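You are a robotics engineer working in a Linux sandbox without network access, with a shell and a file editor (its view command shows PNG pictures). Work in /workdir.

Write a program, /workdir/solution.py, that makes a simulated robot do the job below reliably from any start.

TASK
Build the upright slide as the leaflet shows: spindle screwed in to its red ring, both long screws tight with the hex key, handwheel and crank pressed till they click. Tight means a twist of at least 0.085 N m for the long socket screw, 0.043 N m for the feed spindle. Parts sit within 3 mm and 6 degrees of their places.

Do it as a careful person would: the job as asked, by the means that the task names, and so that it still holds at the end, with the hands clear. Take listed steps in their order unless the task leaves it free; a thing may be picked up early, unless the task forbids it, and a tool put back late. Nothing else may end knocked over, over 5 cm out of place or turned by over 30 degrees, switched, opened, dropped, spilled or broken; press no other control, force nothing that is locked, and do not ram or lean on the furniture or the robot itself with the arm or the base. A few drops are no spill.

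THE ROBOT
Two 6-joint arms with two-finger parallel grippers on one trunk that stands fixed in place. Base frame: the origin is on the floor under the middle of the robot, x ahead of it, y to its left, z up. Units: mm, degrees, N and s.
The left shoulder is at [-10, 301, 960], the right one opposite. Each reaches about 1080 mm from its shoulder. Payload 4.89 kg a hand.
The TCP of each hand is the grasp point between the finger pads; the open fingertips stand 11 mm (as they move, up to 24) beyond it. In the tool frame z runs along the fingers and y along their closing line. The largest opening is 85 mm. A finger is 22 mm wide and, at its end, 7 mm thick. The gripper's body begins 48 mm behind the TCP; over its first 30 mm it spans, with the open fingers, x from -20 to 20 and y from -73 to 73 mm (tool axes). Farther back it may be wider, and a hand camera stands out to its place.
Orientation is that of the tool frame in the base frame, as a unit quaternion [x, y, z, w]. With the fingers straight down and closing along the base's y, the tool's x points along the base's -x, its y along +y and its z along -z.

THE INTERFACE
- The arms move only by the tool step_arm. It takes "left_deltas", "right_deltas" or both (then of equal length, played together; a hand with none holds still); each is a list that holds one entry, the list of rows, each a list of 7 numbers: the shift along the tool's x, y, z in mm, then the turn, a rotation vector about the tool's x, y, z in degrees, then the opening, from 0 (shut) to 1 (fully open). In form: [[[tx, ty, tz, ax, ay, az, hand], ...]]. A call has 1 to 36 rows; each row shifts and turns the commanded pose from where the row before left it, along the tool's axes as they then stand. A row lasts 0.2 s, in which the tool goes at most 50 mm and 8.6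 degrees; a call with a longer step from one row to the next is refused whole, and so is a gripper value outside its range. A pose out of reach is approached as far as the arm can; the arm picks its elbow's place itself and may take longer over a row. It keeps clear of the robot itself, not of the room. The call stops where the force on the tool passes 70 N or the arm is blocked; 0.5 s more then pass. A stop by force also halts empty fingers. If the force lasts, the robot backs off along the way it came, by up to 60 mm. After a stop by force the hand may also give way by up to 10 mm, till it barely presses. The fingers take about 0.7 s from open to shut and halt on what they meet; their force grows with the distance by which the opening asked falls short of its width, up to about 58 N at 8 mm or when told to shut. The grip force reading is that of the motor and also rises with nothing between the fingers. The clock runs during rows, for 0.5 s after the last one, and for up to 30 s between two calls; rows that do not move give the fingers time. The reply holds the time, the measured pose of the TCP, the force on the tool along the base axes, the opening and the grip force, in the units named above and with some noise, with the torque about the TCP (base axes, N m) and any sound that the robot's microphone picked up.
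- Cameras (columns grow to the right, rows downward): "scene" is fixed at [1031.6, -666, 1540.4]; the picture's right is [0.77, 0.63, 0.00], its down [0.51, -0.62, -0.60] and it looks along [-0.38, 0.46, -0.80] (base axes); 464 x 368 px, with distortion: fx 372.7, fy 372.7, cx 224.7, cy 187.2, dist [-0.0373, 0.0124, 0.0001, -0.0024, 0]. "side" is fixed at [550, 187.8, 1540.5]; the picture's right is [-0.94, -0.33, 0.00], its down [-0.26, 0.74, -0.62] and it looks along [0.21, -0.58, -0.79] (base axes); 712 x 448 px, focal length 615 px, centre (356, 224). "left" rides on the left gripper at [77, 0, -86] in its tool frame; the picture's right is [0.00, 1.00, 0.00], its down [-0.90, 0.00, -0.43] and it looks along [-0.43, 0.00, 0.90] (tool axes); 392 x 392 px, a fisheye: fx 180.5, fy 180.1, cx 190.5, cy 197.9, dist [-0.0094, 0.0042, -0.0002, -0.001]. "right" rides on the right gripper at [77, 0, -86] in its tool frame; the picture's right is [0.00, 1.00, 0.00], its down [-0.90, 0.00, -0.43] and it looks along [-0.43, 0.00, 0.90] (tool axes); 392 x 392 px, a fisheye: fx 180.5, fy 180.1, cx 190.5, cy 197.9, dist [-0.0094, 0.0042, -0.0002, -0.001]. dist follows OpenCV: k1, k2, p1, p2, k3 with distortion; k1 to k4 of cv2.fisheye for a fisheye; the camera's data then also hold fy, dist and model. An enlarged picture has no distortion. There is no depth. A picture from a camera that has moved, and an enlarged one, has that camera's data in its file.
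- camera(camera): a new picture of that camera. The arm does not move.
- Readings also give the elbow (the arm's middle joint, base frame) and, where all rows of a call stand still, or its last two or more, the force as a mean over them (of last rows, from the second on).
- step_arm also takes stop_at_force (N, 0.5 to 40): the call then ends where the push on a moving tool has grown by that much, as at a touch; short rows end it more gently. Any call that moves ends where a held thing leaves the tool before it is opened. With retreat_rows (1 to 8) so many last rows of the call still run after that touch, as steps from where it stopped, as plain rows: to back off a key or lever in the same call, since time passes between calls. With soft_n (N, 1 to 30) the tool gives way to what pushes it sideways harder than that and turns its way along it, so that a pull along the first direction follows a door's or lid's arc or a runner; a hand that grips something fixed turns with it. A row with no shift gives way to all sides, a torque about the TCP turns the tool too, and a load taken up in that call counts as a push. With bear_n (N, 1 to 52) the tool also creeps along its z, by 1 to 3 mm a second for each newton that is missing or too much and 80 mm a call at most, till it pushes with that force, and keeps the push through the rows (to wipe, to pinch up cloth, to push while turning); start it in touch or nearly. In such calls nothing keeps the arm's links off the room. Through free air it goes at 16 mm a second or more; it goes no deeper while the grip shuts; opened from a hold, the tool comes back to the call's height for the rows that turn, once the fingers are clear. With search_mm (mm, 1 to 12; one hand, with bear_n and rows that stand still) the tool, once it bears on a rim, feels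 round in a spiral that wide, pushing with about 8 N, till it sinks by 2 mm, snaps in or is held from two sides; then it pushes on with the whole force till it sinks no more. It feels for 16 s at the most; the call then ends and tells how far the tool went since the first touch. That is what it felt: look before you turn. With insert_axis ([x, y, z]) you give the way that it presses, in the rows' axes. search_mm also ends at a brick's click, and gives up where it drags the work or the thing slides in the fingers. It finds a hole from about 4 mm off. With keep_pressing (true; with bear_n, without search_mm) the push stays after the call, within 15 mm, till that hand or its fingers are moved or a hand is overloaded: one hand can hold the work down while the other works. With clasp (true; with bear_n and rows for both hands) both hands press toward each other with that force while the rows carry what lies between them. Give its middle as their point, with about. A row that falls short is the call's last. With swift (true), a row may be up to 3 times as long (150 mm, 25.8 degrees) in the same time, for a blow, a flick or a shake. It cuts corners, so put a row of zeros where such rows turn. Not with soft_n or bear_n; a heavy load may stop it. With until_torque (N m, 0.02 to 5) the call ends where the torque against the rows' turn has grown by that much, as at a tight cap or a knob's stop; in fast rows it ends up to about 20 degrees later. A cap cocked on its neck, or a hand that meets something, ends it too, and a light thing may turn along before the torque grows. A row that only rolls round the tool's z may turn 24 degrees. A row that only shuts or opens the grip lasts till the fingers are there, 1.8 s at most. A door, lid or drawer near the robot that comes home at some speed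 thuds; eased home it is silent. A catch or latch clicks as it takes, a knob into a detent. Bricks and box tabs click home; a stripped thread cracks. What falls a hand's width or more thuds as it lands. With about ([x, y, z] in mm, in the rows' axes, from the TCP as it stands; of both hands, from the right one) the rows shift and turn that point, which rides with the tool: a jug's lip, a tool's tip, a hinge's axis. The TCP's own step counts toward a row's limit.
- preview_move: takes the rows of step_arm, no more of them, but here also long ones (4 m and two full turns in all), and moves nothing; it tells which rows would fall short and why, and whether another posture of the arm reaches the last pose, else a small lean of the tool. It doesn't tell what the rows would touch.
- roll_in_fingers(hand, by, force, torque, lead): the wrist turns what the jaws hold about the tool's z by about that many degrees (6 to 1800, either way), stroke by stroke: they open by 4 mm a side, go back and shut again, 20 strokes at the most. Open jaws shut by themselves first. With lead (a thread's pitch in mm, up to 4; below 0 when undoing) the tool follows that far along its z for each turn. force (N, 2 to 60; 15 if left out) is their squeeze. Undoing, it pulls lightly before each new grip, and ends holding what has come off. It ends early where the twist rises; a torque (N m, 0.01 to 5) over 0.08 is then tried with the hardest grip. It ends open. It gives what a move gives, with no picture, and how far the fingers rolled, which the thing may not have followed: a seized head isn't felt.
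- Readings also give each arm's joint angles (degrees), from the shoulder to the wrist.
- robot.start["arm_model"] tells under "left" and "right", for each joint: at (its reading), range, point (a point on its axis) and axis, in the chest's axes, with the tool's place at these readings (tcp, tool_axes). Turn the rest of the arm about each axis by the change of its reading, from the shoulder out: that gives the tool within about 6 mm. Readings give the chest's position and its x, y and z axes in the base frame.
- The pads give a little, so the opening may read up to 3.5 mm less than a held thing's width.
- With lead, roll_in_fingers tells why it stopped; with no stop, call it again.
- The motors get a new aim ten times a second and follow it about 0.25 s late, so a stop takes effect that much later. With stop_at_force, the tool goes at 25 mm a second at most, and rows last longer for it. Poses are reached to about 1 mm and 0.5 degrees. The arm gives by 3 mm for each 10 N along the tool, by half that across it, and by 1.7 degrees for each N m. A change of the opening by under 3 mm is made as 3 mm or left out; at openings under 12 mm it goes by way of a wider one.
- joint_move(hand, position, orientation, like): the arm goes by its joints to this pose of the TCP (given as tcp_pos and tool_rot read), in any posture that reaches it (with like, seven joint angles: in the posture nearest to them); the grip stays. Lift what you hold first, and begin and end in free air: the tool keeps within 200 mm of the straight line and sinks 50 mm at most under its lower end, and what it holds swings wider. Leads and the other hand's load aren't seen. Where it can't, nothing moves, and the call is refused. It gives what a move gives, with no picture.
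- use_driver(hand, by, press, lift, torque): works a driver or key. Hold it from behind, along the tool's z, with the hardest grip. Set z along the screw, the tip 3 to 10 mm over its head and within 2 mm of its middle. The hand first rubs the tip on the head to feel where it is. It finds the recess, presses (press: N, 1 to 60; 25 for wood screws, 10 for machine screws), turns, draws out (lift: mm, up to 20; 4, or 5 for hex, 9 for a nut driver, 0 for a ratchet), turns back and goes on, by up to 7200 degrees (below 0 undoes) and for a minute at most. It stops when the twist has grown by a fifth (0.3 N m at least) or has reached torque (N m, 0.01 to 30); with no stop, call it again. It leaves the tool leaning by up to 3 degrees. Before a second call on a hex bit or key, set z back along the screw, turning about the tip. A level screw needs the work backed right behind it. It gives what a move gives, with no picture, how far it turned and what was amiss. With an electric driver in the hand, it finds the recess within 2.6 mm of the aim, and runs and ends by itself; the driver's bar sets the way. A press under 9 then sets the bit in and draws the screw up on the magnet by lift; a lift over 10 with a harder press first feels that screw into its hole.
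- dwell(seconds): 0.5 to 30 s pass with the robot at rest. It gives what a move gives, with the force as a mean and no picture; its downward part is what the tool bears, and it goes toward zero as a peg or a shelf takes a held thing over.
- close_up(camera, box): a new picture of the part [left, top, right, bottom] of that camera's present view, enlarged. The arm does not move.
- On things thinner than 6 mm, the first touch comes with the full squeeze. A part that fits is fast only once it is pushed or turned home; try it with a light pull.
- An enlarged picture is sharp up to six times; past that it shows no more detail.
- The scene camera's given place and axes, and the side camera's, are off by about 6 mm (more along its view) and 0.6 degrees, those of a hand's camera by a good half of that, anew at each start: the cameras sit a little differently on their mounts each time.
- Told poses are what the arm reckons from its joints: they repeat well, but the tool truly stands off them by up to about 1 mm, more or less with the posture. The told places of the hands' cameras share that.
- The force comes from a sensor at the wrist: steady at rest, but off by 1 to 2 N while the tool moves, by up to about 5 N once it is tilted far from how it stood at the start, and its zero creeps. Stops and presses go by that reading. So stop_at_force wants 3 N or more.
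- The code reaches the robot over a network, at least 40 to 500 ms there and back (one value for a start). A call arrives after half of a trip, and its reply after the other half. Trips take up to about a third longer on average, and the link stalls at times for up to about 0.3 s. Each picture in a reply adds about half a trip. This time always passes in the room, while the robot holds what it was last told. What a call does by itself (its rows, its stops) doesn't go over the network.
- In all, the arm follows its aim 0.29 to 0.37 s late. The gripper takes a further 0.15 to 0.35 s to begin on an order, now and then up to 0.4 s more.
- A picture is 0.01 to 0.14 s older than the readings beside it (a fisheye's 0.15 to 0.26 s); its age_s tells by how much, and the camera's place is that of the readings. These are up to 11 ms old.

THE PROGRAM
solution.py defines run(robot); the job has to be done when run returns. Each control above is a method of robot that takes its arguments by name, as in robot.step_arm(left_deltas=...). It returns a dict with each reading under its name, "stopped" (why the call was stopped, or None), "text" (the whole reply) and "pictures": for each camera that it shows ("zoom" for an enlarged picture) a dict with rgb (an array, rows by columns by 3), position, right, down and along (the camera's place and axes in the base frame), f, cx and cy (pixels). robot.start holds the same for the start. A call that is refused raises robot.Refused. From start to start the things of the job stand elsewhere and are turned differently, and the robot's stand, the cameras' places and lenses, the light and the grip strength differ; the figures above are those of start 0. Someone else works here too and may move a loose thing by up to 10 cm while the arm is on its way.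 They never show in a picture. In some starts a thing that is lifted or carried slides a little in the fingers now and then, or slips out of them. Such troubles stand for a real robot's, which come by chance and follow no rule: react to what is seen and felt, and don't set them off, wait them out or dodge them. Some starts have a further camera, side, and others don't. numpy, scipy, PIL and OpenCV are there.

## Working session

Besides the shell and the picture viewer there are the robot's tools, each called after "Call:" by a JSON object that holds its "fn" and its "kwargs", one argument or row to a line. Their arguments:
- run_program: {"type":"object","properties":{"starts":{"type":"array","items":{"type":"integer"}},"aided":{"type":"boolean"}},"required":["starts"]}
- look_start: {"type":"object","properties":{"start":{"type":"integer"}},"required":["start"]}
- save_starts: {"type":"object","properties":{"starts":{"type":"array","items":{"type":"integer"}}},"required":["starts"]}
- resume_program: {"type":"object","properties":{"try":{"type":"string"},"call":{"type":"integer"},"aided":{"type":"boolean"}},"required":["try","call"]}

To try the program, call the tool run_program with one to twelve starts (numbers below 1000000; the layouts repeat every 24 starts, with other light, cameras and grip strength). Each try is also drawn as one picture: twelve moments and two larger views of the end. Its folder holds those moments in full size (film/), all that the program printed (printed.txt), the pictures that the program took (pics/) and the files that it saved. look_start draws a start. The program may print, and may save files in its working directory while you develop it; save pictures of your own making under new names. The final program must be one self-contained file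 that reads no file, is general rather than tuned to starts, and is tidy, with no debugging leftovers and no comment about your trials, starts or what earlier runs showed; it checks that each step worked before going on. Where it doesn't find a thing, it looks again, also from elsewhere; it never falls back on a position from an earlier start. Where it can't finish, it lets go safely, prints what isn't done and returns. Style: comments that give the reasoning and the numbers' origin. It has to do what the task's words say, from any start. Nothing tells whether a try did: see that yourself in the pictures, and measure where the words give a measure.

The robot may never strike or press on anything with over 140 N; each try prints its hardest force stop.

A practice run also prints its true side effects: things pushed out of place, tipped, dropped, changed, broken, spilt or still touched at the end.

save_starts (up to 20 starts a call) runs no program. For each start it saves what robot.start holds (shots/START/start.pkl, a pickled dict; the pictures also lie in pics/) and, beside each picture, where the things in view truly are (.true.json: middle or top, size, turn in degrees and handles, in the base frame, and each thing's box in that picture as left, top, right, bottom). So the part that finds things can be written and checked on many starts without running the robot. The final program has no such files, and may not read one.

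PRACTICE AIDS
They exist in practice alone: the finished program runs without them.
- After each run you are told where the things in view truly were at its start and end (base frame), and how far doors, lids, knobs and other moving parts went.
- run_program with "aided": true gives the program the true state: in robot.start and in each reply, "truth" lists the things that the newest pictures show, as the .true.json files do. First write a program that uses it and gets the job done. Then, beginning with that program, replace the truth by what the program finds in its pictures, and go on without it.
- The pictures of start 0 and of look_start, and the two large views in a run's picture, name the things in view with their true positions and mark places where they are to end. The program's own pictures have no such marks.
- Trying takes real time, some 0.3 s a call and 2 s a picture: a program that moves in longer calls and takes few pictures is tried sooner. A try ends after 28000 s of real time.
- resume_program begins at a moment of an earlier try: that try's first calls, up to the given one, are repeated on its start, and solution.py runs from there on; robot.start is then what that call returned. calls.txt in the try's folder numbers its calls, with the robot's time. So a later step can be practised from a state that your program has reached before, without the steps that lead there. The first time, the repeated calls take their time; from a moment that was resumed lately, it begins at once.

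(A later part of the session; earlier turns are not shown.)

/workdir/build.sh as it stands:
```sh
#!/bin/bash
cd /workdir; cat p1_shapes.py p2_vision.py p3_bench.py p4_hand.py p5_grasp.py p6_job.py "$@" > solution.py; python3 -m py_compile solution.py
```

```bash
cd /workdir && sed -n 421,831p p6_job.py
```

```text
        part.pose = place
        hand.back_off()

    def set_down(self, places):
        """Puts the held part on the mat, at the first of the places that has room for the hand."""
        hand = self.hand
        place = next((place for place in places if best_placing(
            hand, hand.held, hand.hold, hand.width, [place], HOVER) is not None), None)
        if place is None:
            raise Setback(f"no room to put the {hand.held.name} down")
        hand.travel(shift(18 * Z) @ place @ inverse(hand.hold))
        hand.measure_hold()
        hand.settle(shift(10 * Z) @ place @ inverse(hand.hold), within=1)
        if not hand.lower(20, force=6, step=1.6):
            raise Setback("the mat was not felt")
        self.let_go(place)

    def stand(self, part, options):
        """Stands a part in a hole: the first of the options (hole, spins) that the hand can manage."""
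        hand = self.hand
        for hole, spins in options:
            places = [lean @ hole.pose @ turn(Z, spin) for lean in (np.eye(4), self.tipping(hole)) for spin in spins]
            lift = hole.depth + 12
            if hand.held is not part:
                if part.hole and not any(self.plans(part, places, lift)):
                    continue
                self.fetch(part, places, lift)
            place = best_placing(hand, part, hand.hold, hand.width, places, lift)
            if place is not None:
                mouth = Thing(hole.mouth, hole.pose @ shift(hole.depth * Z))
                place = self.aim([mouth], place @ inverse(hand.hold)) @ place
                self.origin = place, hole  # if it slips now, that is where it is likely to land
                self.lower_onto(place, hole.depth)
                part.hole = hole
                return self.let_go(place)
        raise Setback(f"no hole to stand the {part.name} in")

    def return_key(self):
        """Puts the key back as it stood at first, unless it is there."""
        key, home = self.key, self.bench.holes["key"][0]
        if key.hole is not home or length(rotation_between(key.pose, home.pose)) > 20:
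            self.stand(key, [(home, [0])])

    def shed(self):
        """Lays the held part on the mat by feel, from a height at which it clears all else."""
        hand, part = self.hand, self.hand.held
        places = self.free_places(part)
        if not places:
            raise Setback(f"no room to put the {part.name} down")
        spot = max((place[:3, 3] for place in places), key=lambda spot: self.bench.room(spot, [part]))
        hand.rise(self.bench.height + 300 - hand.pose[2, 3], stop_at_force=10)
        hand.travel(tool_pose(spot * [1, 1, 0] + hand.pose[2, 3] * Z, heading(spot - hand.shoulder)))
        hand.lower(hand.pose[2, 3] - self.bench.height, force=5)
        self.let_go(part.pose)
        self.lose(part)

    def put_away(self):
        """Frees the hand of what it holds."""
        part = self.hand.held
        if part is None:
            return
        if self.hand.is_askew:
            self.shed()
        elif part is self.key:
            self.return_key()
        elif part.name in RACK_HOLES:
            self.stand(part, [(hole, EVERY_SPIN) for hole in self.bench.free_holes(part.name)])
        else:
            self.set_down(self.free_places(part))


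# ---------------------------------------------------------------------------------------- job

# Where a part goes on the foot: its x, the height of its underside when home and when it first
# meets its seat, the faces to aim by with their x and height, and the ways it may be turned.
Seat = namedtuple("Seat", "kind x home entry marks spins", defaults=[EVERY_SPIN])
COLUMN_TOPS = [(COLUMN_TOP, x, 112) for x in BOTH_COLUMNS]
COLUMN_SEATS = [Seat("column", x, 12, 22, [(FOOT_HOLE, x, 22)]) for x in BOTH_COLUMNS]
RING_SEATS = [Seat("buffer ring", x, 22, 112, [(COLUMN_TOP, x, 112)]) for x in BOTH_COLUMNS]
TABLE_SEAT = Seat("table", 0, 30, 112, COLUMN_TOPS, [0])
SPINDLE_SEAT = Seat("spindle", 0, 70, 72, [(NUT_MOUTH, 0, 72)])
THRUST_SEAT = Seat("thrust ring", 0, 104.5, 146, COLUMN_TOPS)
PLATE_SEAT = Seat("head plate", 0, 108, 146, COLUMN_TOPS, [0, 180])
SCREW_SEATS = [Seat("screw", x, 12, 124, [(PLATE_HOLE, x, 124)]) for x in BOTH_COLUMNS]
COLLAR_SEAT = Seat("collar", 0, 124, 146, [(SPINDLE_TOP, 0, 146)])
WHEEL_SEAT = Seat("handwheel", 0, 138.2, 146, [(COLLAR_TOP, 0, 136)], [0])
CRANK_SEAT = Seat("crank", CRANK_OFFSET, 146, 153, [(CRANK_HOLE, CRANK_OFFSET, 153)])
FINISHED_SLIDE = Shape().solid((-58, 58), (-38, 38), (0, 22)).solid((-44, 44), (-32, 32), (0, 160))
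RING_FALL = 24  # the palm would meet the column's top 18 mm before a buffer ring is down
# Threads: the way down to the stop, the pitch, and a twist of about twice what counts as tight.
SPINDLE_TRAVEL, SPINDLE_PITCH, SPINDLE_TWIST = 9.0, 1.5, 0.1
SCREW_TRAVEL, SCREW_PITCH, SCREW_TWIST, SOCKET_DEPTH = 6.0, 1.0, 0.15, 4.0
STROKE_START, STROKE = 160, 300  # five flats of the hexagon, so the key fits again where it began
PRESS_FORCES = (25, 38, 50)  # push fits take up to 45 N
ATTEMPTS = 8


class Job(Handler):
    """The steps of the leaflet."""

    def has_room(self):
        """Whether the hand can fit the table, lift the screws in and turn the key where the foot stands."""
        hand, pose = self.hand, self.foot.pose
        obstacles = hand.obstacles(ignore=[self.foot])

        def is_clear(x, z, yaws, room):
            tools = (pose @ tool_pose((x, 0, z), yaw) for yaw in yaws)
            return (hand.clearance(tool, obstacles, 68, None, room, ARM_MARGIN + 8) >= room for tool in tools)

        yaws = heading(pose[:3, 3] - hand.shoulder) - heading(pose[:3, 0]) + np.arange(-150, 151, 60)
        return (all(all(is_clear(x, 230, yaws, 15)) and sum(is_clear(x, 310, yaws, 15)) > 3 for x in BOTH_COLUMNS)
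                and any(is_clear(0, 73, (0, 180), 5)))

    def has_spare_room(self):
        """Whether the foot has room even if it is set down a little off its place."""
        return all(suppose(self.foot, self.has_room, pose=shift(3 * way) @ self.foot.pose) for way in (X, -X, Y, -Y))

    def ready_foot(self):
        self.put_away()
        self.return_key()
        for _ in range(4):
            self.inspect(self.foot)
            if self.has_room():
                # The foot is labelled on both sides, so the slots may as well face the robot.
                if self.foot.pose[:3, 1] @ (self.foot.position - self.hand.shoulder) < 0:
                    self.foot.pose = self.foot.pose @ turn(Z, 180)
                self.built = [self.foot]
                return
            self.relocate(self.foot, self.has_spare_room)
        raise Setback("no room round the foot")

    def lay_out(self):
        """Brings round the parts that the arm could not get at past the finished slide."""
        def is_open(part):
            return suppose(self.foot, lambda: any(self.any_grasps(part)), shape=FINISHED_SLIDE)

        self.put_away()
        for part in itertools.filterfalse(is_open, self.loose()):
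            self.inspect(part)
            self.move(part, functools.partial(is_open, part))

    def bring(self, seat, fall=0):
        """Fetches a part and holds it on its seat, or `fall` above; returns it and its place."""
        hand, entry = self.hand, seat.entry - seat.home - fall

        def places():
            return [self.foot.pose @ upright([seat.x, 0, seat.home + fall], spin) for spin in seat.spins]

        # Where trying again has not helped, a new grasp may.
        if hand.held is None or hand.held.name != seat.kind or self.tries in (2, 4):
            self.put_away()
            self.return_key()
            self.fetch(self.unfitted(seat.kind), places(), entry + 12)
        part, like = hand.held, self.placing(places(), entry + 12) @ inverse(hand.hold)
        self.track_foot(like)
        marks = [Thing(shape, self.foot.pose @ shift([x, 0, z])) for shape, x, z in seat.marks]
        place = self.aim(marks, like) @ self.placing(places(), entry + 12)
        home = shift(-fall * Z) @ place
        try:
            self.lower_onto(place, entry, is_rest=not fall)
        except Dropped:
            part.pose = home
            if not self.is_seated(part):
                raise
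        self.built.append(part)
        return part, home

    def fit(self, seat, fall=0):
        """Fits a part; one that could not be felt home is looked at afterward."""
        part, home = self.bring(seat, fall)
        if self.hand.held:
            self.let_go(home)
        if fall and not self.is_seated(part):
            self.built.remove(part)
            raise Dropped(part)

    def is_seated(self, part):
        """Whether a picture of the slide shows the part where it should be."""
        picture = self.look_at_foot()
        if part.name == "buffer ring":  # half hidden by its column, but unmistakably red
            return picture.likeness(COLOURS[part.name], around(carry(part.pose, 8 * Z), 20)).max() > 0.4
        return match(picture.behind(self.built), part, flat_play(part.position, 1)).quality > 0.75

    def screw_in_spindle(self):
        """Rolls the spindle in by hand until its red ring stops it, and feels that it is down."""
        hand, spindle = self.hand, self.built[-1]
        if hand.held is spindle and length(carry(hand.hold, [0 * Z, 70 * Z])[:, :2]).max() > 1.5:
            self.let_go(spindle.pose)  # the wrist has to roll about the spindle's own axis
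        if hand.held is not spindle:
            self.track_foot()
            self.close_round(spindle)
        hand.held = None
        for _ in range(5):
            stopped = hand.call("roll_in_fingers", hand=hand.name, by=1800, force=20,
                                torque=SPINDLE_TWIST, lead=SPINDLE_PITCH)
            if stopped:
                break
        hand.opening = hand.width
        hand.back_off()
        spindle.pose = self.foot.pose @ shift((SPINDLE_SEAT.home - SPINDLE_TRAVEL) * Z)
        proud = hand.touch(spindle.top)
        hand.rise(15)
        if not stopped or "twist" not in stopped or proud > HEIGHT_SLACK:
            spindle.pose = shift(max(proud, 0) * Z) @ spindle.pose
            raise Setback("the spindle is not down to its ring")

    def close_round(self, part):
        """Puts the open fingers round a fitted part."""
        hand = self.hand
        grasp = next(grasps(hand, part, [0], GRIPS[part.name].ways), None)
        if grasp is None:
            raise Setback(f"no room for the fingers round the {part.name}")
        hand.travel(shift(HOVER * Z) @ grasp.pose)
        hand.set_fingers(grasp.opening)
        hand.settle(shift(HOVER * Z) @ grasp.pose)
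        if hand.lower(HOVER, force=6, step=2.5):
            hand.rise(HOVER)
            raise Setback(f"the fingers met something above the {part.name}")

    def tighten(self, seat):
        """Drives a screw down with the key, which is taken anew from its rack if it has slid."""
        spot = carry(self.foot.pose, seat.x * X)
        screw = min(self.named("screw"), key=lambda screw: length(screw.position - spot))
        for _ in range(8):
            if self.hand.held is not self.key or self.hand.slide > SLIDE:
                self.put_away()
            self.bring_key(screw)
            try:
                if self.drive(screw, self.foot.position[2] + seat.home - SCREW_TRAVEL):
                    return
            except Dropped:
                pose = moved_to(self.key.pose, screw.top - SOCKET_DEPTH * Z)
                self.origin = pose, Hole(pose, SOCKET_DEPTH, SCREW_HEAD)  # it may well stand in the socket
                raise
        raise Setback("the key does not stay put in the fingers")

    def bring_key(self, screw):
        """Holds the key over a screw's socket."""
        hand = self.hand
        if hand.held is None:
            self.fetch(self.key, [upright(screw.top, spin) for spin in EVERY_SPIN], 18)
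        self.track_foot()
        screw.pose = self.aim([Thing(SCREW_HEAD, shift(screw.top))], self.stroke_start(screw.top)) @ screw.pose
        self.check_hold()  # here, since the black tip would not show against the black plate
        if length(hand.hold[:2, 2]) > np.radians(3):
            self.put_away()
            raise Setback("the key has turned in the fingers")
        hand.travel(shift(18 * Z) @ self.stroke_start(screw.top))
        hand.measure_hold(is_at_seat=True)

    def stroke_start(self, tip):
        """The tool's pose with the key's tip at this point and the wrist wound back for a stroke."""
        hand = self.hand
        pose = tool_pose(tip, heading(tip - hand.shoulder))
        for _ in range(3):
            pose = shift(tip - carry(pose, hand.hold[:3, 3])) @ pose
            posture = hand.posture(pose)
            if posture is None:
                raise Setback("the screw is out of reach")
            pose = pose @ turn(Z, posture[0] - STROKE_START)
        return shift(tip - carry(pose, hand.hold[:3, 3])) @ pose

    def drive(self, screw, bottom):
        """Turns a screw stroke by stroke until the twist rises with the screw at height `bottom`.

        The socket's countersink centres a tip that comes within 1 mm.  There the key takes the
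        screw along by friction, and drops in as soon as their flats line up.  A stroke in which
        the key does not sink has missed the countersink, and the next is tried a little aside.
        Returns False if the key has slid too far in the fingers to go on.
        """
        hand, key = self.hand, self.hand.held
        aim = tip = screw.top
        nudges = iter(NUDGES[1:])
        for _ in range(24):
            if hand.slide > SLIDE:
                return False
            hand.settle(self.stroke_start(tip + 4 * Z), hand.hold[:3, 3], within=0.5)
            hand.lower(18, force=4, step=1.5, soft_n=1.5)
            start, idle = key.position, hand.reading("torque")[2]
            stopped = hand.roll(STROKE, about=hand.hold[:3, 3].tolist(), bear_n=6, soft_n=2,
                                until_torque=0.7 * SCREW_TWIST)
            sunk = start[2] - key.position[2]
            is_tight = stopped and self.pull_tight(bottom + screw.shape.high[2], idle)
            if is_tight or sunk > 0.45:
                left = (screw.position[2] - bottom) * (not is_tight) - STROKE / 360 * SCREW_PITCH
                screw.pose = shift((bottom + max(left, 0) - screw.position[2]) * Z) @ screw.pose
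            top = max(screw.top[2], key.position[2] + SOCKET_DEPTH)
            self.draw_key(top)
            if is_tight:
                return True
            nudge = 0 * X if sunk > 0.45 else next(nudges, None)
            if nudge is None:
                break
            tip = (start if sunk > 0.45 else aim + 1.7 * nudge) * [1, 1, 0] + top * Z
            hand.roll(hand.side * hand.reading("joint angles")[-1] - STROKE_START)
        raise Setback("the screw does not come tight")

    def pull_tight(self, top, idle):
        """After a stroke has been stopped: whether the screw's head is down at `top` and bears the twist."""
        hand = self.hand
        hand.measure_hold(is_at_seat=True)
        is_tight = False
        if hand.held.position[2] + SOCKET_DEPTH - top < HEIGHT_SLACK:
            # A stop slackens the twist, so it is built up again and read at rest.
            for _ in range(5):
                hand.roll(6, rest=3)
                is_tight = hand.reading("torque")[2] - idle > SCREW_TWIST
                if is_tight:
                    break
        hand.roll(-5)  # under twist the key might bind in the socket and lift the slide
        return is_tight

    def draw_key(self, top):
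        """Lifts the key's tip clear of a screw's head, however far the key slides in the fingers."""
        hand = self.hand
        for _ in range(4):
            lacking = top + 4 - hand.held.position[2]
            if lacking < 1.5:
                return
            # The push has wound the arm up by 3 mm, which the lift has to make good as well.
            hand.play([[0, 0, -(lacking + 3) / 2, 0, 0, 0]] * 2)
            hand.measure_hold(is_at_seat=True)

    def press(self):
        """Presses the part last fitted with shut fingertips, harder and harder until it clicks."""
        hand, part = self.hand, self.built[-1]
        hand.touch(part.top)
        hand.sounds.clear()
        for force in PRESS_FORCES:
            hand.play([np.zeros(6)] * 10, bear_n=force)
            if hand.sounds:
                break
        hand.back_off()
        if not hand.sounds:
            raise Setback(f"the {part.name} did not click")
        part.pose = shift(-1.2 * Z) @ part.pose

    def clear_hands(self):
        self.put_away()
        self.return_key()
        self.hand.travel(self.hand.raised(self.hand.pose, self.bench.height + 300))

    def give_up(self):
        """Puts down what is held, if need be right below the hand, and takes the hand away."""
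        hand = self.hand

        def release():
            if hand.held is not None:
                hand.lower(hand.pose[2, 3] - self.bench.height, force=6)
                self.let_go(hand.held.pose)

        if hand is not None:
            for step in (self.put_away, self.put_away, release, self.return_key, release,
                         functools.partial(hand.rise, 100, stop_at_force=10)):
                with contextlib.suppress(Setback):
                    step()

    def steps(self):
        do = functools.partial
        return [("finding the bench", self.find_bench),
                ("setting out the foot", self.ready_foot),
                ("laying the parts out", self.lay_out),
                *[("fitting a column", do(self.fit, seat)) for seat in COLUMN_SEATS],
                *[("fitting a buffer ring", do(self.fit, seat, RING_FALL)) for seat in RING_SEATS],
                ("fitting the table", do(self.fit, TABLE_SEAT)),
                ("starting the spindle", do(self.bring, SPINDLE_SEAT)),
                ("screwing the spindle in", self.screw_in_spindle),
                ("fitting the thrust ring", do(self.fit, THRUST_SEAT)),
                ("fitting the head plate", do(self.fit, PLATE_SEAT)),
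                *[("putting a screw in", do(self.fit, seat)) for seat in SCREW_SEATS],
                *[("tightening a screw", do(self.tighten, seat)) for seat in SCREW_SEATS],
                ("putting the key back", self.return_key),
                ("fitting the collar", do(self.fit, COLLAR_SEAT)),
                ("fitting the handwheel", do(self.fit, WHEEL_SEAT)),
                ("pressing the handwheel home", self.press),
                ("fitting the crank", do(self.fit, CRANK_SEAT)),
                ("pressing the crank home", self.press),
                ("clearing the hands", self.clear_hands)]

    def attempt(self, step):
        """Tries a step until it works; False if it never does."""
        is_cornered = False
        for self.tries in range(ATTEMPTS):
            try:
                if is_cornered:
                    self.hand.regroup()
                if self.hand and self.hand.is_askew:
                    self.put_away()
                if self.lost:
                    self.survey()
                step()
                return True
            except Setback as trouble:
                print(f"  setback: {trouble}")
                self.setbacks += 1
                is_cornered = isinstance(trouble, Unreachable)
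                if isinstance(trouble, Dropped):
                    # It is looked for where it came from first, and then all over the mat.
                    trouble.part.pose, trouble.part.hole = self.origin
        return False


def run(robot):
    job = Job(robot)
    steps = job.steps()
    for number, (name, step) in enumerate(steps):
        if not job.attempt(step):
            job.give_up()
            print("Not done:", "; ".join(name for name, _ in steps[number:]))
            return
    print("The upright slide is built.")
```

```bash
cd /workdir && cat hooks.py && cat hooks_dropall.py && cat oddv.py && cat hooks_drop.py && cat ed.py
```

```text
# ---- development hooks (never part of the final program)
import pickle as _pk, time as _time, traceback as _tb, sys as _sys
_LOG = open('log.txt', 'w'); _N = [0]; _R = {}; _KEEP = []
np.set_printoptions(precision=2, suppress=True, linewidth=220)
def _log(*a):
    print(f"[{_R.get('t', 0):6.1f}|{_R.get('n', 0):3d}]", *a, file=_LOG); _LOG.flush()
_print = print
def print(*a, **k):
    _print(*a, **k)
    if 'file' not in k: _log('##', *a)
class _Robot:
    def __init__(s, r): s._r = r; s.start = r.start; s.Refused = r.Refused
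    def __getattr__(s, name):
        def f(**k):
            r = getattr(s._r, name)(**k); _R['n'] = _R.get('n', 0) + 1; _R['t'] = r.get('time', _R.get('t', 0))
            if r.get('truth'): _R['truth'] = r['truth']
            h = _R.get('hand')
            if h and name not in ('close_up', 'camera') and (set(k) - {h + '_deltas'} or r['stopped'] or 'heard' in r['text']):
                _log('   ', name, {a: b for a, b in k.items() if 'deltas' not in a and a != 'hand'}, r[h + '_tcp_pos'], 'F', r[h + '_ft_force'], 'T', r[h + '_torque'], 'w', r[h + '_gripper_width'], (r['stopped'] or '')[:70],
                     *[l for l in r['text'].split('\n') if not l.startswith(('left', 'right', 'time', 'chest', 'stopped'))])
            return r
        return f
def _truth(p):
    T = [t for t in _R.get('truth', []) if 'centre' in t]
    if not T: return ''
    t = min(T, key=lambda t: length(np.array(t['centre']) - p))
    return f"truth {t['name']} {np.array(t['centre']) - p} tilt {t.get('tilt')}" if length(np.array(t['centre']) - p) < 15 else ''
_match = match
def match(picture, thing, plays):
    m = _match(picture, thing, plays); who = _sys._getframe(1).f_code.co_name
    if who == 'match_held': return m
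    if who == '<genexpr>' or who == 'match_lying':
        f = _sys._getframe(1)
        while f.f_code.co_name in ('<genexpr>', 'match_lying'): f = f.f_back
        who = f.f_code.co_name
    if who in ('recognise', 'sight'): return m
    _record(picture, thing, plays, m, who); return m
_match_held = match_held
def match_held(picture, part, spot, free):
    m = _match_held(picture, part, spot, free); _record(picture, part, [], m, 'hold' if free else 'seat'); return m
def _record(picture, thing, plays, m, who):
    _N[0] += 1; name = thing.name or 'face'
    _log(f"  match{_N[0]} {who} {name} q{m.quality:.2f}", m.amounts, m.pose[:3, 3], _truth(Thing(thing.shape, m.pose).middle) if thing.name else '')
    try:
        was = thing.pose; thing.pose = m.pose; o = Outline(picture, thing, [Play(X, 1)], np.zeros(1)); thing.pose = was
        im = (255 * (np.asarray(picture.lens['rgb']) / 255.) ** 0.7).astype(np.uint8)
        if len(o.points):
            px, n, _ = o.at(np.zeros(1))
            for p, st in zip(px, picture.edge_strength(px, n, 1)): cv2.circle(im, tuple(int(v) for v in np.round(p)), 0, (255, 255, 0) if st > 0.25 else (255, 0, 255), -1)
        cv2.putText(im, f"{_N[0]} {who} {name} {m.quality:.2f}", (3, 14), 0, 0.5, (255, 255, 255))
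        cv2.imwrite(f'm{_N[0]:03d}.jpg', im[..., ::-1], [1, 92])
        sh = lambda s: next((k for k, v in SHAPES.items() if v is s), None) or vars(s)
        _pk.dump(dict(who=who, lens=picture.lens, pose=picture.pose, tool=picture.tool, name=thing.name, shape=vars(thing.shape), start=was, found=m.pose, plays=[tuple(p) for p in plays],
                      blockers=[(vars(b.shape), b.pose) for b in picture.blockers if b is not thing]), open(f'm{_N[0]:03d}.pkl', 'wb'))
    except Exception: _log(_tb.format_exc())
    return m
def _wrap(cls, name, show=lambda s, a, r: r):
    old = getattr(cls, name)
    def new(s, *a, **k):
        if cls is Job and s.hand: _R['hand'] = s.hand.name
        t = _time.process_time()
        try: r = old(s, *a, **k)
        except Setback as e: _log(name, 'RAISED', e); raise
        _log(name, show(s, a, r), f'cpu {_time.process_time() - t:.1f}'); return r
    setattr(cls, name, new)
def _p(T): return None if T is None else f"{T[:3, 3]} z{T[:3, 2]} yaw {heading(-T[:3, 0]):.0f}"
_wrap(Job, 'pick', lambda s, a, r: (a[0].name, _p(a[1].pose), a[1].opening, 'w', s.hand.width, 'hold', _p(s.hand.hold)))
_wrap(Job, 'survey', lambda s, a, r: [(p.name, p.middle.round().tolist()) for p in s.bench.parts if not p.hole and p not in s.built])
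_wrap(Job, 'lower_onto', lambda s, a, r: ('miss', s.hand.held.position - a[0][:3, 3]))
_wrap(Hand, 'touch'); _wrap(Job, 'relocate', lambda s, a, r: (a[0].name, a[0].middle)); _wrap(Job, 'stand', lambda s, a, r: (a[0].name, a[0].middle))
_wrap(Job, 'attempt', lambda s, a, r: ('=======', getattr(a[0], 'func', a[0]).__name__, [x[:2] for x in getattr(a[0], 'args', ())[:1]], r))
_wrap(Job, 'pull_tight'); _wrap(Job, 'shed')
_wrap(Hand, 'calibrate', lambda s, a, r: ((inverse(NOMINAL_MOUNT) @ s.mount)[:3, 3], rotation_between(NOMINAL_MOUNT, s.mount), r[0, 2] - 104))
_wrap(Hand, 'measure_hold', lambda s, a, r: (r, _p(s.hold)))
_wrap(Hand, 'look', lambda s, a, r: f"tilt {np.degrees(np.arccos((r.eye - a[0])[2] / length(r.eye - a[0]))):.0f} dist {length(r.eye - a[0]):.0f} f {r.lens['f']:.0f}")
_settle, _follow = Hand.settle, Hand.follow
def _s(s, goal, point=(0, 0, 0), **k):
    out = []
    def note(): out.append(f"{carry(goal, point) - carry(s.pose, point)} {length(rotation_between(s.pose, goal)):.2f}")
    def f(*a, **kw): r = _follow(s, *a, **kw); note(); return r
    note(); s.follow = f
    try: _settle(s, goal, point, **k)
    finally: del s.follow; _log('  settle', *out)
Hand.settle = _s
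_run = run
def run(robot):
    try: _run(_Robot(robot))
    except Exception: _log(_tb.format_exc()); raise

# ---- drop statistics (development only)
import random as _rnd
_D = dict(at=None); _rng = _rnd.Random()
_NAMES = {'column': 'guide column', 'buffer ring': 'red buffer ring', 'table': 'slide table', 'spindle': 'feed spindle', 'screw': 'long socket screw', 'key': 'blue hex key',
          'collar': 'graduated collar', 'handwheel': 'slide handwheel', 'crank': 'crank handle', 'foot': 'slide foot'}
_play0 = Hand.play
def _play(s, rows, **o):
    if _D['at'] is not None and s.held is not None and not o:
        if _D.get('t0') is None: _D['t0'] = _R['t']
        k = max(0, int((_D['t0'] + _D['at'] - _R['t'] - 0.4) / 0.2))
        if k < len(rows):
            w = s.width; _D['at'] = None
            out = [[*map(float, r), 0.0] for r in rows[:k]] + [[*map(float, r), min(1, (w + 9) / 85)] for r in (list(rows[k:k + 3]) + [np.zeros(6)] * 3)[:3]] + [[0] * 6 + [0.0]] * 2
            s.reply = s.robot.step_arm(**{s.name + '_deltas': [out[:36]]})
            return _play0(s, [np.zeros(6)] * 2)
    return _play0(s, rows, **o)
Hand.play = _play
def _pic(p): return dict(lens=p.lens, pose=p.pose, tool=p.tool, blockers=[(vars(b.shape), b.pose) for b in p.blockers])
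def _drop(s, seat):
    hand = s.hand; part = next(p for p in s.named(seat.kind) if not hasattr(p, 'done')); part.done = True
    places = [s.foot.pose @ upright([seat.x, 0, seat.home], spin) for spin in seat.spins]; start = part.middle; name = _NAMES.get(part.name, part.name)
    before = [np.array(t['centre']) for t in s.robot.camera(camera='scene')['truth'] if t['name'] == name]
    at = _D['at'] = _rng.uniform(1.2, 5.5); _D['t0'] = None
    try:
        s.fetch(part, places, seat.entry - seat.home + 12); like = s.placing(places, seat.entry - seat.home + 12) @ inverse(hand.hold)
        s.track_foot(like); s.aim([Thing(FOOT_HOLE, s.foot.pose @ shift([24, 0, 22]))], like); hand.rise(30); hand.rise(-30)
    except Dropped: pass
    except Setback as e: _D['at'] = None; _log('@@ skipped', e); s.put_away(); return
    where = hand.pose[:3, 3]
    if part in s.bench.parts: s.bench.parts.remove(part)
    hand.rise(60); s.robot.dwell(seconds=3)
    T = [t for t in s.robot.camera(camera='scene')['truth'] if t['name'] == name]
    others = [b for b in before if length(b - start) > 20]
    T = [t for t in T if all(length(np.array(t['centre']) - b) > 3 for b in others)]
    if not T: _log('@@ DROP', part.name, 'not in view'); return
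    t = T[0]; c = np.array(t['centre']); low = t['foot_top_z'][0] - 740
    odd = low > 1.5 and length(c - start) > 5 or 3 < t['tilt'] < 87 or t['tilt'] > 93 or t['tilt'] > 80 and not part.shape.is_rod
    _log('@@ DROP', part.name, f'at {at:.1f} hand {length((where - start)[:2]):.0f} h {where[2] - 740:.0f} ->', f'moved {length((c - start)[:2]):.0f} low {low:.0f} z {c[2] - 740:.0f} tilt', t['tilt'], carry(inverse(s.bench.frame), c)[:2].round(), 'ODD' * bool(odd))
    s.bench.parts.append(Thing(Shape().solid((-20, 20), (-20, 20), (0, t['foot_top_z'][1] - 740)), shift([*c[:2], 740]), 'junk')); s.bench.parts[-1].done = 1; junk = s.bench.parts[-1]
    if odd:
        pics = s.overview(); s.bench.unsurveyed = False; close = []; size = length(part.shape.high - part.shape.low); b = heading(hand.shoulder - c)
        for bearing, tilts in ((b, (0, 8, 16)), (b + 60, (30, 22)), (b - 60, (30, 22))):
            with contextlib.suppress(Setback): close.append(hand.look(c + [_rng.uniform(-8, 8), _rng.uniform(-8, 8), 0], 50 + 1.2 * size, 140 + size, None, bearing, tilts))
        _N[0] += 1
        _pk.dump(dict(kind=part.name, truth=t, frame=s.bench.frame, fixtures=[(vars(b.shape), b.pose) for b in s.bench.fixtures], parts=[(b.name, b.pose) for b in s.bench.parts if b.name != 'junk'],
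                      junk=[b.pose for b in s.bench.parts if b.name == 'junk' and b is not junk], origin=s.origin[0], hand=where, overview=[_pic(p) for p in pics], close=[_pic(p) for p in close]), open(f'odd{_N[0]:03d}.pkl', 'wb'))
_steps0 = Job.steps
def _steps(s):
    seats = [*COLUMN_SEATS, *RING_SEATS, TABLE_SEAT, SPINDLE_SEAT, THRUST_SEAT, PLATE_SEAT, *SCREW_SEATS, Seat('key', 24, 136, 140, []), COLLAR_SEAT, WHEEL_SEAT, CRANK_SEAT]
    def guarded(seat):
        try: _drop(s, seat)
        except (Setback, StopIteration) as e: _log('@@ failed', repr(e)); _D['at'] = None; s.lost.clear()
    return _steps0(s)[:2] + [('drop', functools.partial(guarded, seat)) for seat in seats]
Job.steps = _steps
from dv import *
def oload(f):
    m=pickle.load(open(f,'rb'))
    mk=lambda p:Picture(p['lens'],p['pose'],p['tool'],[Thing(mshape(s),q) for s,q in p['blockers']])
    m['overview']=[mk(p) for p in m['overview']]; m['close']=[mk(p) for p in m['close']]
    b=Bench(); b.set_frame(m['frame']); b.fixtures=[Thing(mshape(s),p) for s,p in m['fixtures']]; b.unsurveyed=False
    b.parts=[Thing(SHAPES[n],p,n) for n,p in m['parts']]; m['bench']=b
    return m
if __name__=='__main__':
    ims=[]
    for f in sys.argv[1:]:
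        m=oload(f); ims+=[gam(np.asarray(p.lens['rgb']),0.7) for p in m['close'][:2]]
    save(tile(ims,4),'tmp/v.png')

# ---- forced drops (development only)
import random as _rnd
_D = dict(left=None, done=set(), rng=None)
_KINDS = None  # all
_pick0 = Job.pick
def _pick(s, part, grasp):
    _pick0(s, part, grasp)
    if _D['rng'] is None: _D['rng'] = _rnd.Random(int(1000 * sum(s.robot.start['pictures']['scene']['position'])))
    rng = _D['rng']; _D['left'] = None
    if id(part) not in _D['done'] and part.name != 'foot' and (not _KINDS or part.name in _KINDS) and rng.random() < _P:
        _D['left'] = rng.choice([1, 1, 2, 2, 3, 3, 4, 5, 6]); _D['done'].add(id(part))
Job.pick = _pick
_P = 0.5
_play0 = Hand.play
def _play(s, rows, **o):
    if _D['left'] and s.held is not None and not o and max(length(np.array(r[:3], float)) for r in rows) > 9:
        _D['left'] -= 1
        if not _D['left']:
            moving = [r for r in rows if np.any(r)]; k = _D['rng'].randrange(min(len(moving), 30)); part = s.held; w = s.width
            out = [[*map(float, r), 0.0] for r in moving[:k]] + [[*map(float, r), min(1, (w + 9) / 85)] for r in (moving[k:k + 3] + [np.zeros(6)] * 3)[:3]] + [[0] * 6 + [0.0]] * 2
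            s.reply = s.robot.step_arm(**{s.name + '_deltas': [out]}); _log('@@ FORCED DROP', part.name, s.pose[:3, 3])
            return _play0(s, [np.zeros(6)] * 2)
    return _play0(s, rows, **o)
Hand.play = _play
_survey0 = Job.survey
def _survey(s):
    try: _survey0(s)
    except Setback:
        if s.tries >= 3: _log('@@ giving up early'); raise SystemExit
        raise
def sub(f,a,b,n=1):
    s=open(f).read(); assert s.count(a)>=1,(f,a); open(f,'w').write(s.replace(a,b) if n==0 else s.replace(a,b,n))
def between(f,a,b,new):
    s=open(f).read(); i=s.index(a); j=s.index(b,i+1) if b else len(s); open(f,'w').write(s[:i]+new+s[j:])
```

```bash
cd /workdir && cat mock.py | head -220; cat mockall.sh; ./build.sh hooks.py
```

```text
"""runs the whole program on a kinematic stand-in: true places, perfect matches"""
import sys
import dv
from dv import *
from plan_test import names,set_leaflet
G=dv.__dict__
class Mock:
    class Refused(Exception): pass
    def __init__(s,n):
        s.start=pickle.load(open(f'shots/{n}/start.pkl','rb')); s.state={k:v for k,v in s.start.items() if k!='pictures'}; s.T={}; s.t=0; s.n=0; s.width=0; s.pics=0
        for h in ('left','right'):
            T=shift(s.start[h+'_tcp_pos']); T[:3,:3]=Rotation.from_quat(s.start[h+'_tool_rot']).as_matrix(); s.T[h]=T
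    def reply(s,stopped=None,text=''):
        s.n+=1
        for h,T in s.T.items(): s.state[h+'_tcp_pos']=T[:3,3].tolist(); s.state[h+'_tool_rot']=Rotation.from_matrix(T[:3,:3]).as_quat().tolist()
        return dict(s.state,stopped=stopped,text=text,time=s.t)
    def step_arm(s,**k):
        h='left' if 'left_deltas' in k else 'right'; rows=k[h+'_deltas'][0]; assert 1<=len(rows)<=36
        for r in rows:
            assert length(r[:3])<=50 and (length(r[3:6])<=8.6 or abs(r[5])<=24 and length(r[:5])==0) and 0<=r[6]<=1,r
            D=shift(r[:3]); D[:3,:3]=Rotation.from_rotvec(r[3:6],degrees=True).as_matrix(); s.T[h]=s.T[h]@D; s.t+=0.2
            if r[6]>0: s.width=0
            s.state[h+'_gripper_width']=max(r[6]*85,s.width)
        s.t+=1
        return s.reply(text='heard: snap' if 'bear_n' in k else '')
    def close_up(s,camera,box):
        C=s.T[camera]@NOMINAL_MOUNT; s.pics+=1
        return dict(s.reply(),pictures={'zoom':dict(rgb=np.zeros((8,8,3),np.uint8),right=C[:3,0],down=C[:3,1],along=C[:3,2],position=C[:3,3],f=500,cx=4,cy=4)})
    def roll_in_fingers(s,hand,**k):
        s.T[hand]=shift(-9*Z)@s.T[hand]; s.width=0; s.state[hand+'_gripper_width']=18; s.t+=140; return s.reply('the twist rose')
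    def use_driver(s,hand,**k):
        s.T[hand]=shift(-15*Z)@s.T[hand]@turn(Z,0); s.t+=160; return s.reply('the twist has grown','turned: 2100')
def fuzz(n,seed):
    from plan_test import world
    rng=np.random.default_rng(seed); j=world(n); b=j.bench; loose=[p for p in b.parts if not p.hole]; moved=[]
    for p in loose: p.pose=shift([*rng.uniform(-0.7,0.7,2),0])@p.pose
    for i in rng.permutation(len(loose))[:0 if seed<1000 else 3]:
        p=loose[i]
        for _ in range(200):
            d=rng.uniform(30,100)*upright((0,0,0),rng.uniform(0,360))[:3,0]; pose=shift(d)@turn(Z,rng.uniform(-180,180),p.middle)@p.pose
            m=p.middle+d; q=carry(inverse(b.frame),m)
            if b.gap(p,pose)>12 and q[0]<240 and -440<q[1]<130 and length((m-j.hand.shoulder)[:2])<1040: p.pose=pose; moved.append(p.name); break
    return [(p.name,p.pose) for p in loose],moved
def simulate(n,verbose=False):
    seed=n; n=n%24
    r=Mock(n); out=[]; fuzzed=fuzz(n,seed)[0] if seed>=24 else None
    G['match']=lambda pic,thing,plays:Match(thing.pose,0.9,np.zeros(len(plays))); G['edge_fit']=lambda p,t:0
    o,ex,ey=rackframe(n); G['rack_guesses']=lambda p:[(1,upright(o,heading(ex)))]
    Hand.calibrate=lambda s,si,a,height_error:a
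    Picture.likeness=lambda s,c,p:np.float32([1])
    todo=[t for t in truth(n) if t['name'] in names]
    def recognise(s,pics,kind,ways,instead_of=()):
        if fuzzed is not None:
            t=next((t for t in fuzzed if t[0]==kind),None)
            if t is None: return s.frame@shift([150,-330,0])@rests(kind)[0]
            fuzzed[:]=[u for u in fuzzed if u is not t]; return t[1]
        t=next((t for t in todo if names[t['name']]==kind),None)
        if t is None: return s.frame@shift([150,-330,0])@rests(kind)[0]
        todo.remove(t); return upright([*t['centre'][:2],740],t['yaw']+{'crank':-90,'foot':180}.get(kind,0))@G['rests'](kind)[0]
    Bench.recognise=recognise
    Bench.find_leaflet=lambda s,p:set_leaflet(s,n)
    def lower(s,distance,force,step=3,**o):
        f=sys._getframe(1); who=f.f_code.co_name
        if who in('touch','set_down'): s.line(shift(-(12 if who=='touch' else 10)*Z)@s.pose,step); return True
        s.line(shift(-distance*Z)@s.pose,step)
        if who=='pick':
            r.width=f.f_locals['grasp'].width; g=f.f_locals['grasp']; lean=round(np.degrees(np.arccos(-g.pose[2,2])))
            if sys._getframe(2).f_code.co_name!='fetch' or lean>20: out.append(f"{sys._getframe(2).f_code.co_name} {f.f_locals['part'].name} {lean}")
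        return False
    Hand.lower=lower
    def descend(s,goal):
        s.hand.line(shift((goal[2,3]+9*sys._getframe(1).f_locals['is_rest']-s.hand.held.position[2])*Z)@s.hand.pose,1.6)
    Job.descend=descend
    def drive(s,screw,bottom):
        h=s.hand; ob=h.obstacles(); p=s.stroke_start(carry(screw.pose,screw.shape.high*Z)-10*Z); h.line(p)
        g=min(h.clearance(p@turn(Z,a),ob,margin=5) for a in range(0,325,20))
        if g<8: out.append(f'drive gap {g:.0f}')
        h.roll(300); h.rise(14); screw.pose=shift(-6*Z)@screw.pose; r.t+=90; return True
    Job.drive=drive
    stand=Handler.stand
    def stood(s,part,options):
        stand(s,part,options)
        if sys._getframe(1).f_code.co_name!='return_key': out.append(f'stand {part.name} {carry(inverse(s.bench.frame),part.position).round()}')
    Job.stand=stood
    look=Hand.look
    def looked(s,point,*a,**k):
        p=look(s,point,*a,**k); tilt=np.degrees(np.arccos((p.eye-point)[2]/length(p.eye-point))); who=sys._getframe(1)
        if tilt>10 and who.f_code.co_name in('aim','inspect'): out.append(f"{who.f_code.co_name}:{getattr(who.f_locals.get('part') or s.held,'name','')}@{tilt:.0f}")
        return p
    Hand.look=looked
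    G['print']=lambda *a:out.append('>>'+' '.join(map(str,a)))
    t0=time.time()
    try: run(r)
    finally: Hand.look=look
    print(seed,f'L{n}',*out,f'{r.n} calls {r.pics} pics {r.t:.0f}s cpu {time.time()-t0:.0f}',sep=' | ',flush=True)
if __name__=='__main__':
    for n in (map(int,sys.argv[1:]) if sys.argv[1:] else range(24)): simulate(n)
#!/bin/bash
cd /workdir; python3 mock.py 0 2 4 6 8 10 12 14 16 18 20 22 > tmp/m1.txt 2>&1 & python3 mock.py 1 3 5 7 9 11 13 15 17 19 21 23 > tmp/m2.txt 2>&1; wait
cat tmp/m1.txt tmp/m2.txt | sort -n | sed -e 's/>>Not done: \([^;]*\);[^|]*/NOT DONE \1 /' -e 's/>>The upright slide is built./OK/' | python3 -c "
import sys,itertools
for l in sys.stdin: print(' | '.join(k for k,_ in itertools.groupby(l.rstrip().split(' | '))))"
```

Call:
{"fn": "run_program", "kwargs": {
  "starts": [188,190,212,214],
  "aided": false
}}

```text
start 188: the program ran to its end; ended at 1205 s after 589 calls; force stops 0; side effects: none; picture: runs/043_start188/film.png
truly, at the start (base frame, mm): slide foot middle [777.0, 396.0, 751.0], turned -115.0 degrees; guide column middle [513.0, 456.0, 794.0], turned -45.0 degrees; red buffer ring middle [461.0, 417.0, 744.0], turned -91.0 degrees; guide column middle [545.0, 488.0, 794.0], turned -45.0 degrees; red buffer ring middle [804.0, 264.0, 744.0], turned 146.0 degrees; slide table middle [636.0, 384.0, 761.0], turned -137.0 degrees; thrust ring middle [536.0, 644.0, 743.0], turned 148.0 degrees; head plate middle [713.0, 217.0, 748.0], turned -35.0 degrees; graduated collar middle [847.0, 327.0, 746.0], turned 134.0 degrees; long socket screw middle [464.0, 503.0, 806.0], turned -45.0 degrees; long socket screw middle [489.0, 529.0, 806.0], turned -45.0 degrees; feed spindle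 middle [576.0, 520.0, 786.0], turned -45.0 degrees; slide handwheel middle [556.0, 416.0, 748.0], turned 63.0 degrees; crank handle middle [624.0, 681.0, 746.0], turned 26.0 degrees; blue hex key middle [529.0, 568.0, 797.0], turned -45.0 degrees; stepped shaft middle [382.0, 580.0, 774.0], turned -45.0 degrees
truly, at the end (base frame, mm): slide foot middle [777.0, 396.0, 751.0], turned -115.0 degrees; guide column middle [787.0, 417.0, 802.0], turned 69.0 degrees; red buffer ring middle [767.0, 374.0, 766.0], turned -87.0 degrees; guide column middle [767.0, 374.0, 802.0], turned -61.0 degrees; red buffer ring middle [788.0, 417.0, 766.0], turned 173.0 degrees; slide table middle [773.0, 397.0, 791.0], turned -115.0 degrees; thrust ring middle [777.0, 395.0, 848.0], turned -85.0 degrees; head plate middle [777.0, 395.0, 856.0], turned -114.0 degrees; graduated collar middle [777.0, 395.0, 870.0], turned 124.0 degrees; long socket screw middle [787.0, 418.0, 808.0], turned 54.0 degrees; long socket screw middle [767.0, 374.0, 808.0], turned 80.0 degrees; feed spindle middle [777.0, 396.0, 844.0], turned -144.0 degrees; slide handwheel middle [777.0, 396.0, 885.0], turned -114.0 degrees; crank handle middle [769.0, 378.0, 903.0], turned -160.0 degrees; door middle [428.0, -358.0, 999.0], turned to 0.0 degrees (shut 0.0, open 100.0); leaflet middle [889.0, 580.0, 873.0], turned -39.0 degrees
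truly, parts that move: door turns from 0 (shut) to 100 (open) degrees: 0 at the start, 0 to 0 on the way, 0 at the end
The upright slide is built.

start 190: the program ran to its end; ended at 1588 s after 676 calls; force stops 0; side effects: none; picture: runs/043_start190/film.png
truly, at the start (base frame, mm): slide foot middle [757.0, -211.0, 751.0], turned 82.0 degrees; guide column middle [685.0, -90.0, 794.0], turned -90.0 degrees; red buffer ring middle [667.0, 31.0, 744.0], turned 132.0 degrees; guide column middle [730.0, -90.0, 794.0], turned -90.0 degrees; red buffer ring middle [637.0, -385.0, 744.0], turned 167.0 degrees; slide table middle [654.0, -145.0, 761.0], turned 170.0 degrees; thrust ring middle [920.0, -142.0, 743.0], turned -119.0 degrees; head plate middle [902.0, -322.0, 748.0], turned 30.0 degrees; graduated collar middle [607.0, -264.0, 746.0], turned -135.0 degrees; long socket screw middle [684.0, -22.0, 806.0], turned -90.0 degrees; long socket screw middle [720.0, -22.0, 806.0], turned -90.0 degrees; feed spindle middle [775.0, -90.0, 786.0], turned -90.0 degrees; slide handwheel middle [764.0, -336.0, 748.0], turned -43.0 degrees; crank handle middle [854.0, -166.0, 746.0], turned 124.0 degrees; stepped shaft middle [680.0, 90.0, 774.0], turned -90.0 degrees; blue hex key middle [776.0, -22.0, 797.0], turned -90.0 degrees
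truly, at the end (base frame, mm): slide foot middle [757.0, -212.0, 751.0], turned 82.0 degrees; guide column middle [761.0, -188.0, 802.0], turned 138.0 degrees; red buffer ring middle [755.0, -236.0, 766.0], turned 100.0 degrees; guide column middle [754.0, -236.0, 802.0], turned -98.0 degrees; red buffer ring middle [761.0, -188.0, 766.0], turned 138.0 degrees; slide table middle [754.0, -211.0, 791.0], turned -98.0 degrees; thrust ring middle [758.0, -212.0, 848.0], turned 38.0 degrees; head plate middle [757.0, -212.0, 856.0], turned 82.0 degrees; graduated collar middle [757.0, -212.0, 870.0], turned -83.0 degrees; long socket screw middle [761.0, -188.0, 808.0], turned 53.0 degrees; long socket screw middle [754.0, -235.0, 808.0], turned 36.0 degrees; feed spindle middle [758.0, -212.0, 844.0], turned -158.0 degrees; slide handwheel middle [758.0, -212.0, 885.0], turned -99.0 degrees; crank handle middle [755.0, -230.0, 903.0], turned -142.0 degrees; blue hex key middle [777.0, -24.0, 797.0], turned -90.0 degrees; leaflet middle [1098.0, -239.0, 873.0], turned -97.0 degrees
  setback: the buffer ring left the fingers
  setback: the buffer ring is not where it was
  setback: the fingers did not close on the buffer ring
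  setback: the buffer ring is not where it was
The upright slide is built.

start 212: the program ran to its end; ended at 1306 s after 639 calls; force stops 0; side effects: none; picture: runs/043_start212/film.png
truly, at the start (base frame, mm): slide foot middle [777.0, 396.0, 751.0], turned -115.0 degrees; guide column middle [513.0, 456.0, 794.0], turned -45.0 degrees; red buffer ring middle [461.0, 417.0, 744.0], turned -91.0 degrees; guide column middle [545.0, 488.0, 794.0], turned -45.0 degrees; red buffer ring middle [804.0, 264.0, 744.0], turned 146.0 degrees; slide table middle [636.0, 384.0, 761.0], turned -137.0 degrees; thrust ring middle [536.0, 644.0, 743.0], turned 148.0 degrees; head plate middle [713.0, 217.0, 748.0], turned -35.0 degrees; graduated collar middle [847.0, 327.0, 746.0], turned 134.0 degrees; long socket screw middle [464.0, 503.0, 806.0], turned -45.0 degrees; long socket screw middle [489.0, 529.0, 806.0], turned -45.0 degrees; feed spindle middle [576.0, 520.0, 786.0], turned -45.0 degrees; slide handwheel middle [556.0, 416.0, 748.0], turned 63.0 degrees; crank handle middle [624.0, 681.0, 746.0], turned 26.0 degrees; blue hex key middle [529.0, 568.0, 797.0], turned -45.0 degrees; stepped shaft middle [382.0, 580.0, 774.0], turned -45.0 degrees
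truly, at the end (base frame, mm): slide foot middle [777.0, 396.0, 751.0], turned -115.0 degrees; guide column middle [787.0, 417.0, 802.0], turned 70.0 degrees; red buffer ring middle [767.0, 374.0, 766.0], turned -82.0 degrees; guide column middle [767.0, 374.0, 802.0], turned -60.0 degrees; red buffer ring middle [787.0, 418.0, 766.0], turned 171.0 degrees; slide table middle [773.0, 398.0, 791.0], turned -115.0 degrees; thrust ring middle [777.0, 396.0, 848.0], turned -87.0 degrees; head plate middle [777.0, 396.0, 856.0], turned -115.0 degrees; graduated collar middle [777.0, 396.0, 870.0], turned 124.0 degrees; long socket screw middle [787.0, 418.0, 808.0], turned 52.0 degrees; long socket screw middle [767.0, 374.0, 808.0], turned 69.0 degrees; feed spindle middle [777.0, 396.0, 844.0], turned -144.0 degrees; slide handwheel middle [777.0, 396.0, 885.0], turned -114.0 degrees; crank handle middle [769.0, 379.0, 903.0], turned -159.0 degrees; door middle [428.0, -358.0, 999.0], turned to 0.0 degrees (shut 0.0, open 100.0); leaflet middle [889.0, 580.0, 873.0], turned -39.0 degrees
truly, parts that move: door turns from 0 (shut) to 100 (open) degrees: 0 at the start, 0 to 0 on the way, 0 at the end
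The upright slide is built.

start 214: the program ran to its end; ended at 1207 s after 598 calls; force stops 0; side effects: none; picture: runs/043_start214/film.png
truly, at the start (base frame, mm): slide foot middle [757.0, -211.0, 751.0], turned 82.0 degrees; guide column middle [685.0, -90.0, 794.0], turned -90.0 degrees; red buffer ring middle [667.0, 31.0, 744.0], turned 132.0 degrees; guide column middle [730.0, -90.0, 794.0], turned -90.0 degrees; red buffer ring middle [637.0, -385.0, 744.0], turned 167.0 degrees; slide table middle [654.0, -145.0, 761.0], turned 170.0 degrees; thrust ring middle [920.0, -142.0, 743.0], turned -119.0 degrees; head plate middle [902.0, -322.0, 748.0], turned 30.0 degrees; graduated collar middle [607.0, -264.0, 746.0], turned -135.0 degrees; long socket screw middle [684.0, -22.0, 806.0], turned -90.0 degrees; long socket screw middle [720.0, -22.0, 806.0], turned -90.0 degrees; feed spindle middle [775.0, -90.0, 786.0], turned -90.0 degrees; slide handwheel middle [764.0, -336.0, 748.0], turned -43.0 degrees; crank handle middle [854.0, -166.0, 746.0], turned 124.0 degrees; stepped shaft middle [680.0, 90.0, 774.0], turned -90.0 degrees; blue hex key middle [776.0, -22.0, 797.0], turned -90.0 degrees
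truly, at the end (base frame, mm): slide foot middle [757.0, -212.0, 751.0], turned 81.0 degrees; guide column middle [761.0, -188.0, 802.0], turned 138.0 degrees; red buffer ring middle [754.0, -235.0, 766.0], turned 99.0 degrees; guide column middle [754.0, -236.0, 802.0], turned -100.0 degrees; red buffer ring middle [760.0, -188.0, 766.0], turned -140.0 degrees; slide table middle [753.0, -211.0, 791.0], turned -98.0 degrees; thrust ring middle [757.0, -211.0, 848.0], turned 41.0 degrees; head plate middle [757.0, -212.0, 856.0], turned -98.0 degrees; graduated collar middle [757.0, -212.0, 870.0], turned -84.0 degrees; long socket screw middle [761.0, -188.0, 808.0], turned 56.0 degrees; long socket screw middle [753.0, -236.0, 808.0], turned 32.0 degrees; feed spindle middle [757.0, -212.0, 844.0], turned -157.0 degrees; slide handwheel middle [757.0, -212.0, 885.0], turned -99.0 degrees; crank handle middle [754.0, -230.0, 903.0], turned -143.0 degrees; blue hex key middle [776.0, -22.0, 797.0], turned -90.0 degrees; leaflet middle [1098.0, -239.0, 873.0], turned -97.0 degrees
  setback: the fingers met something above the table
The upright slide is built.
```

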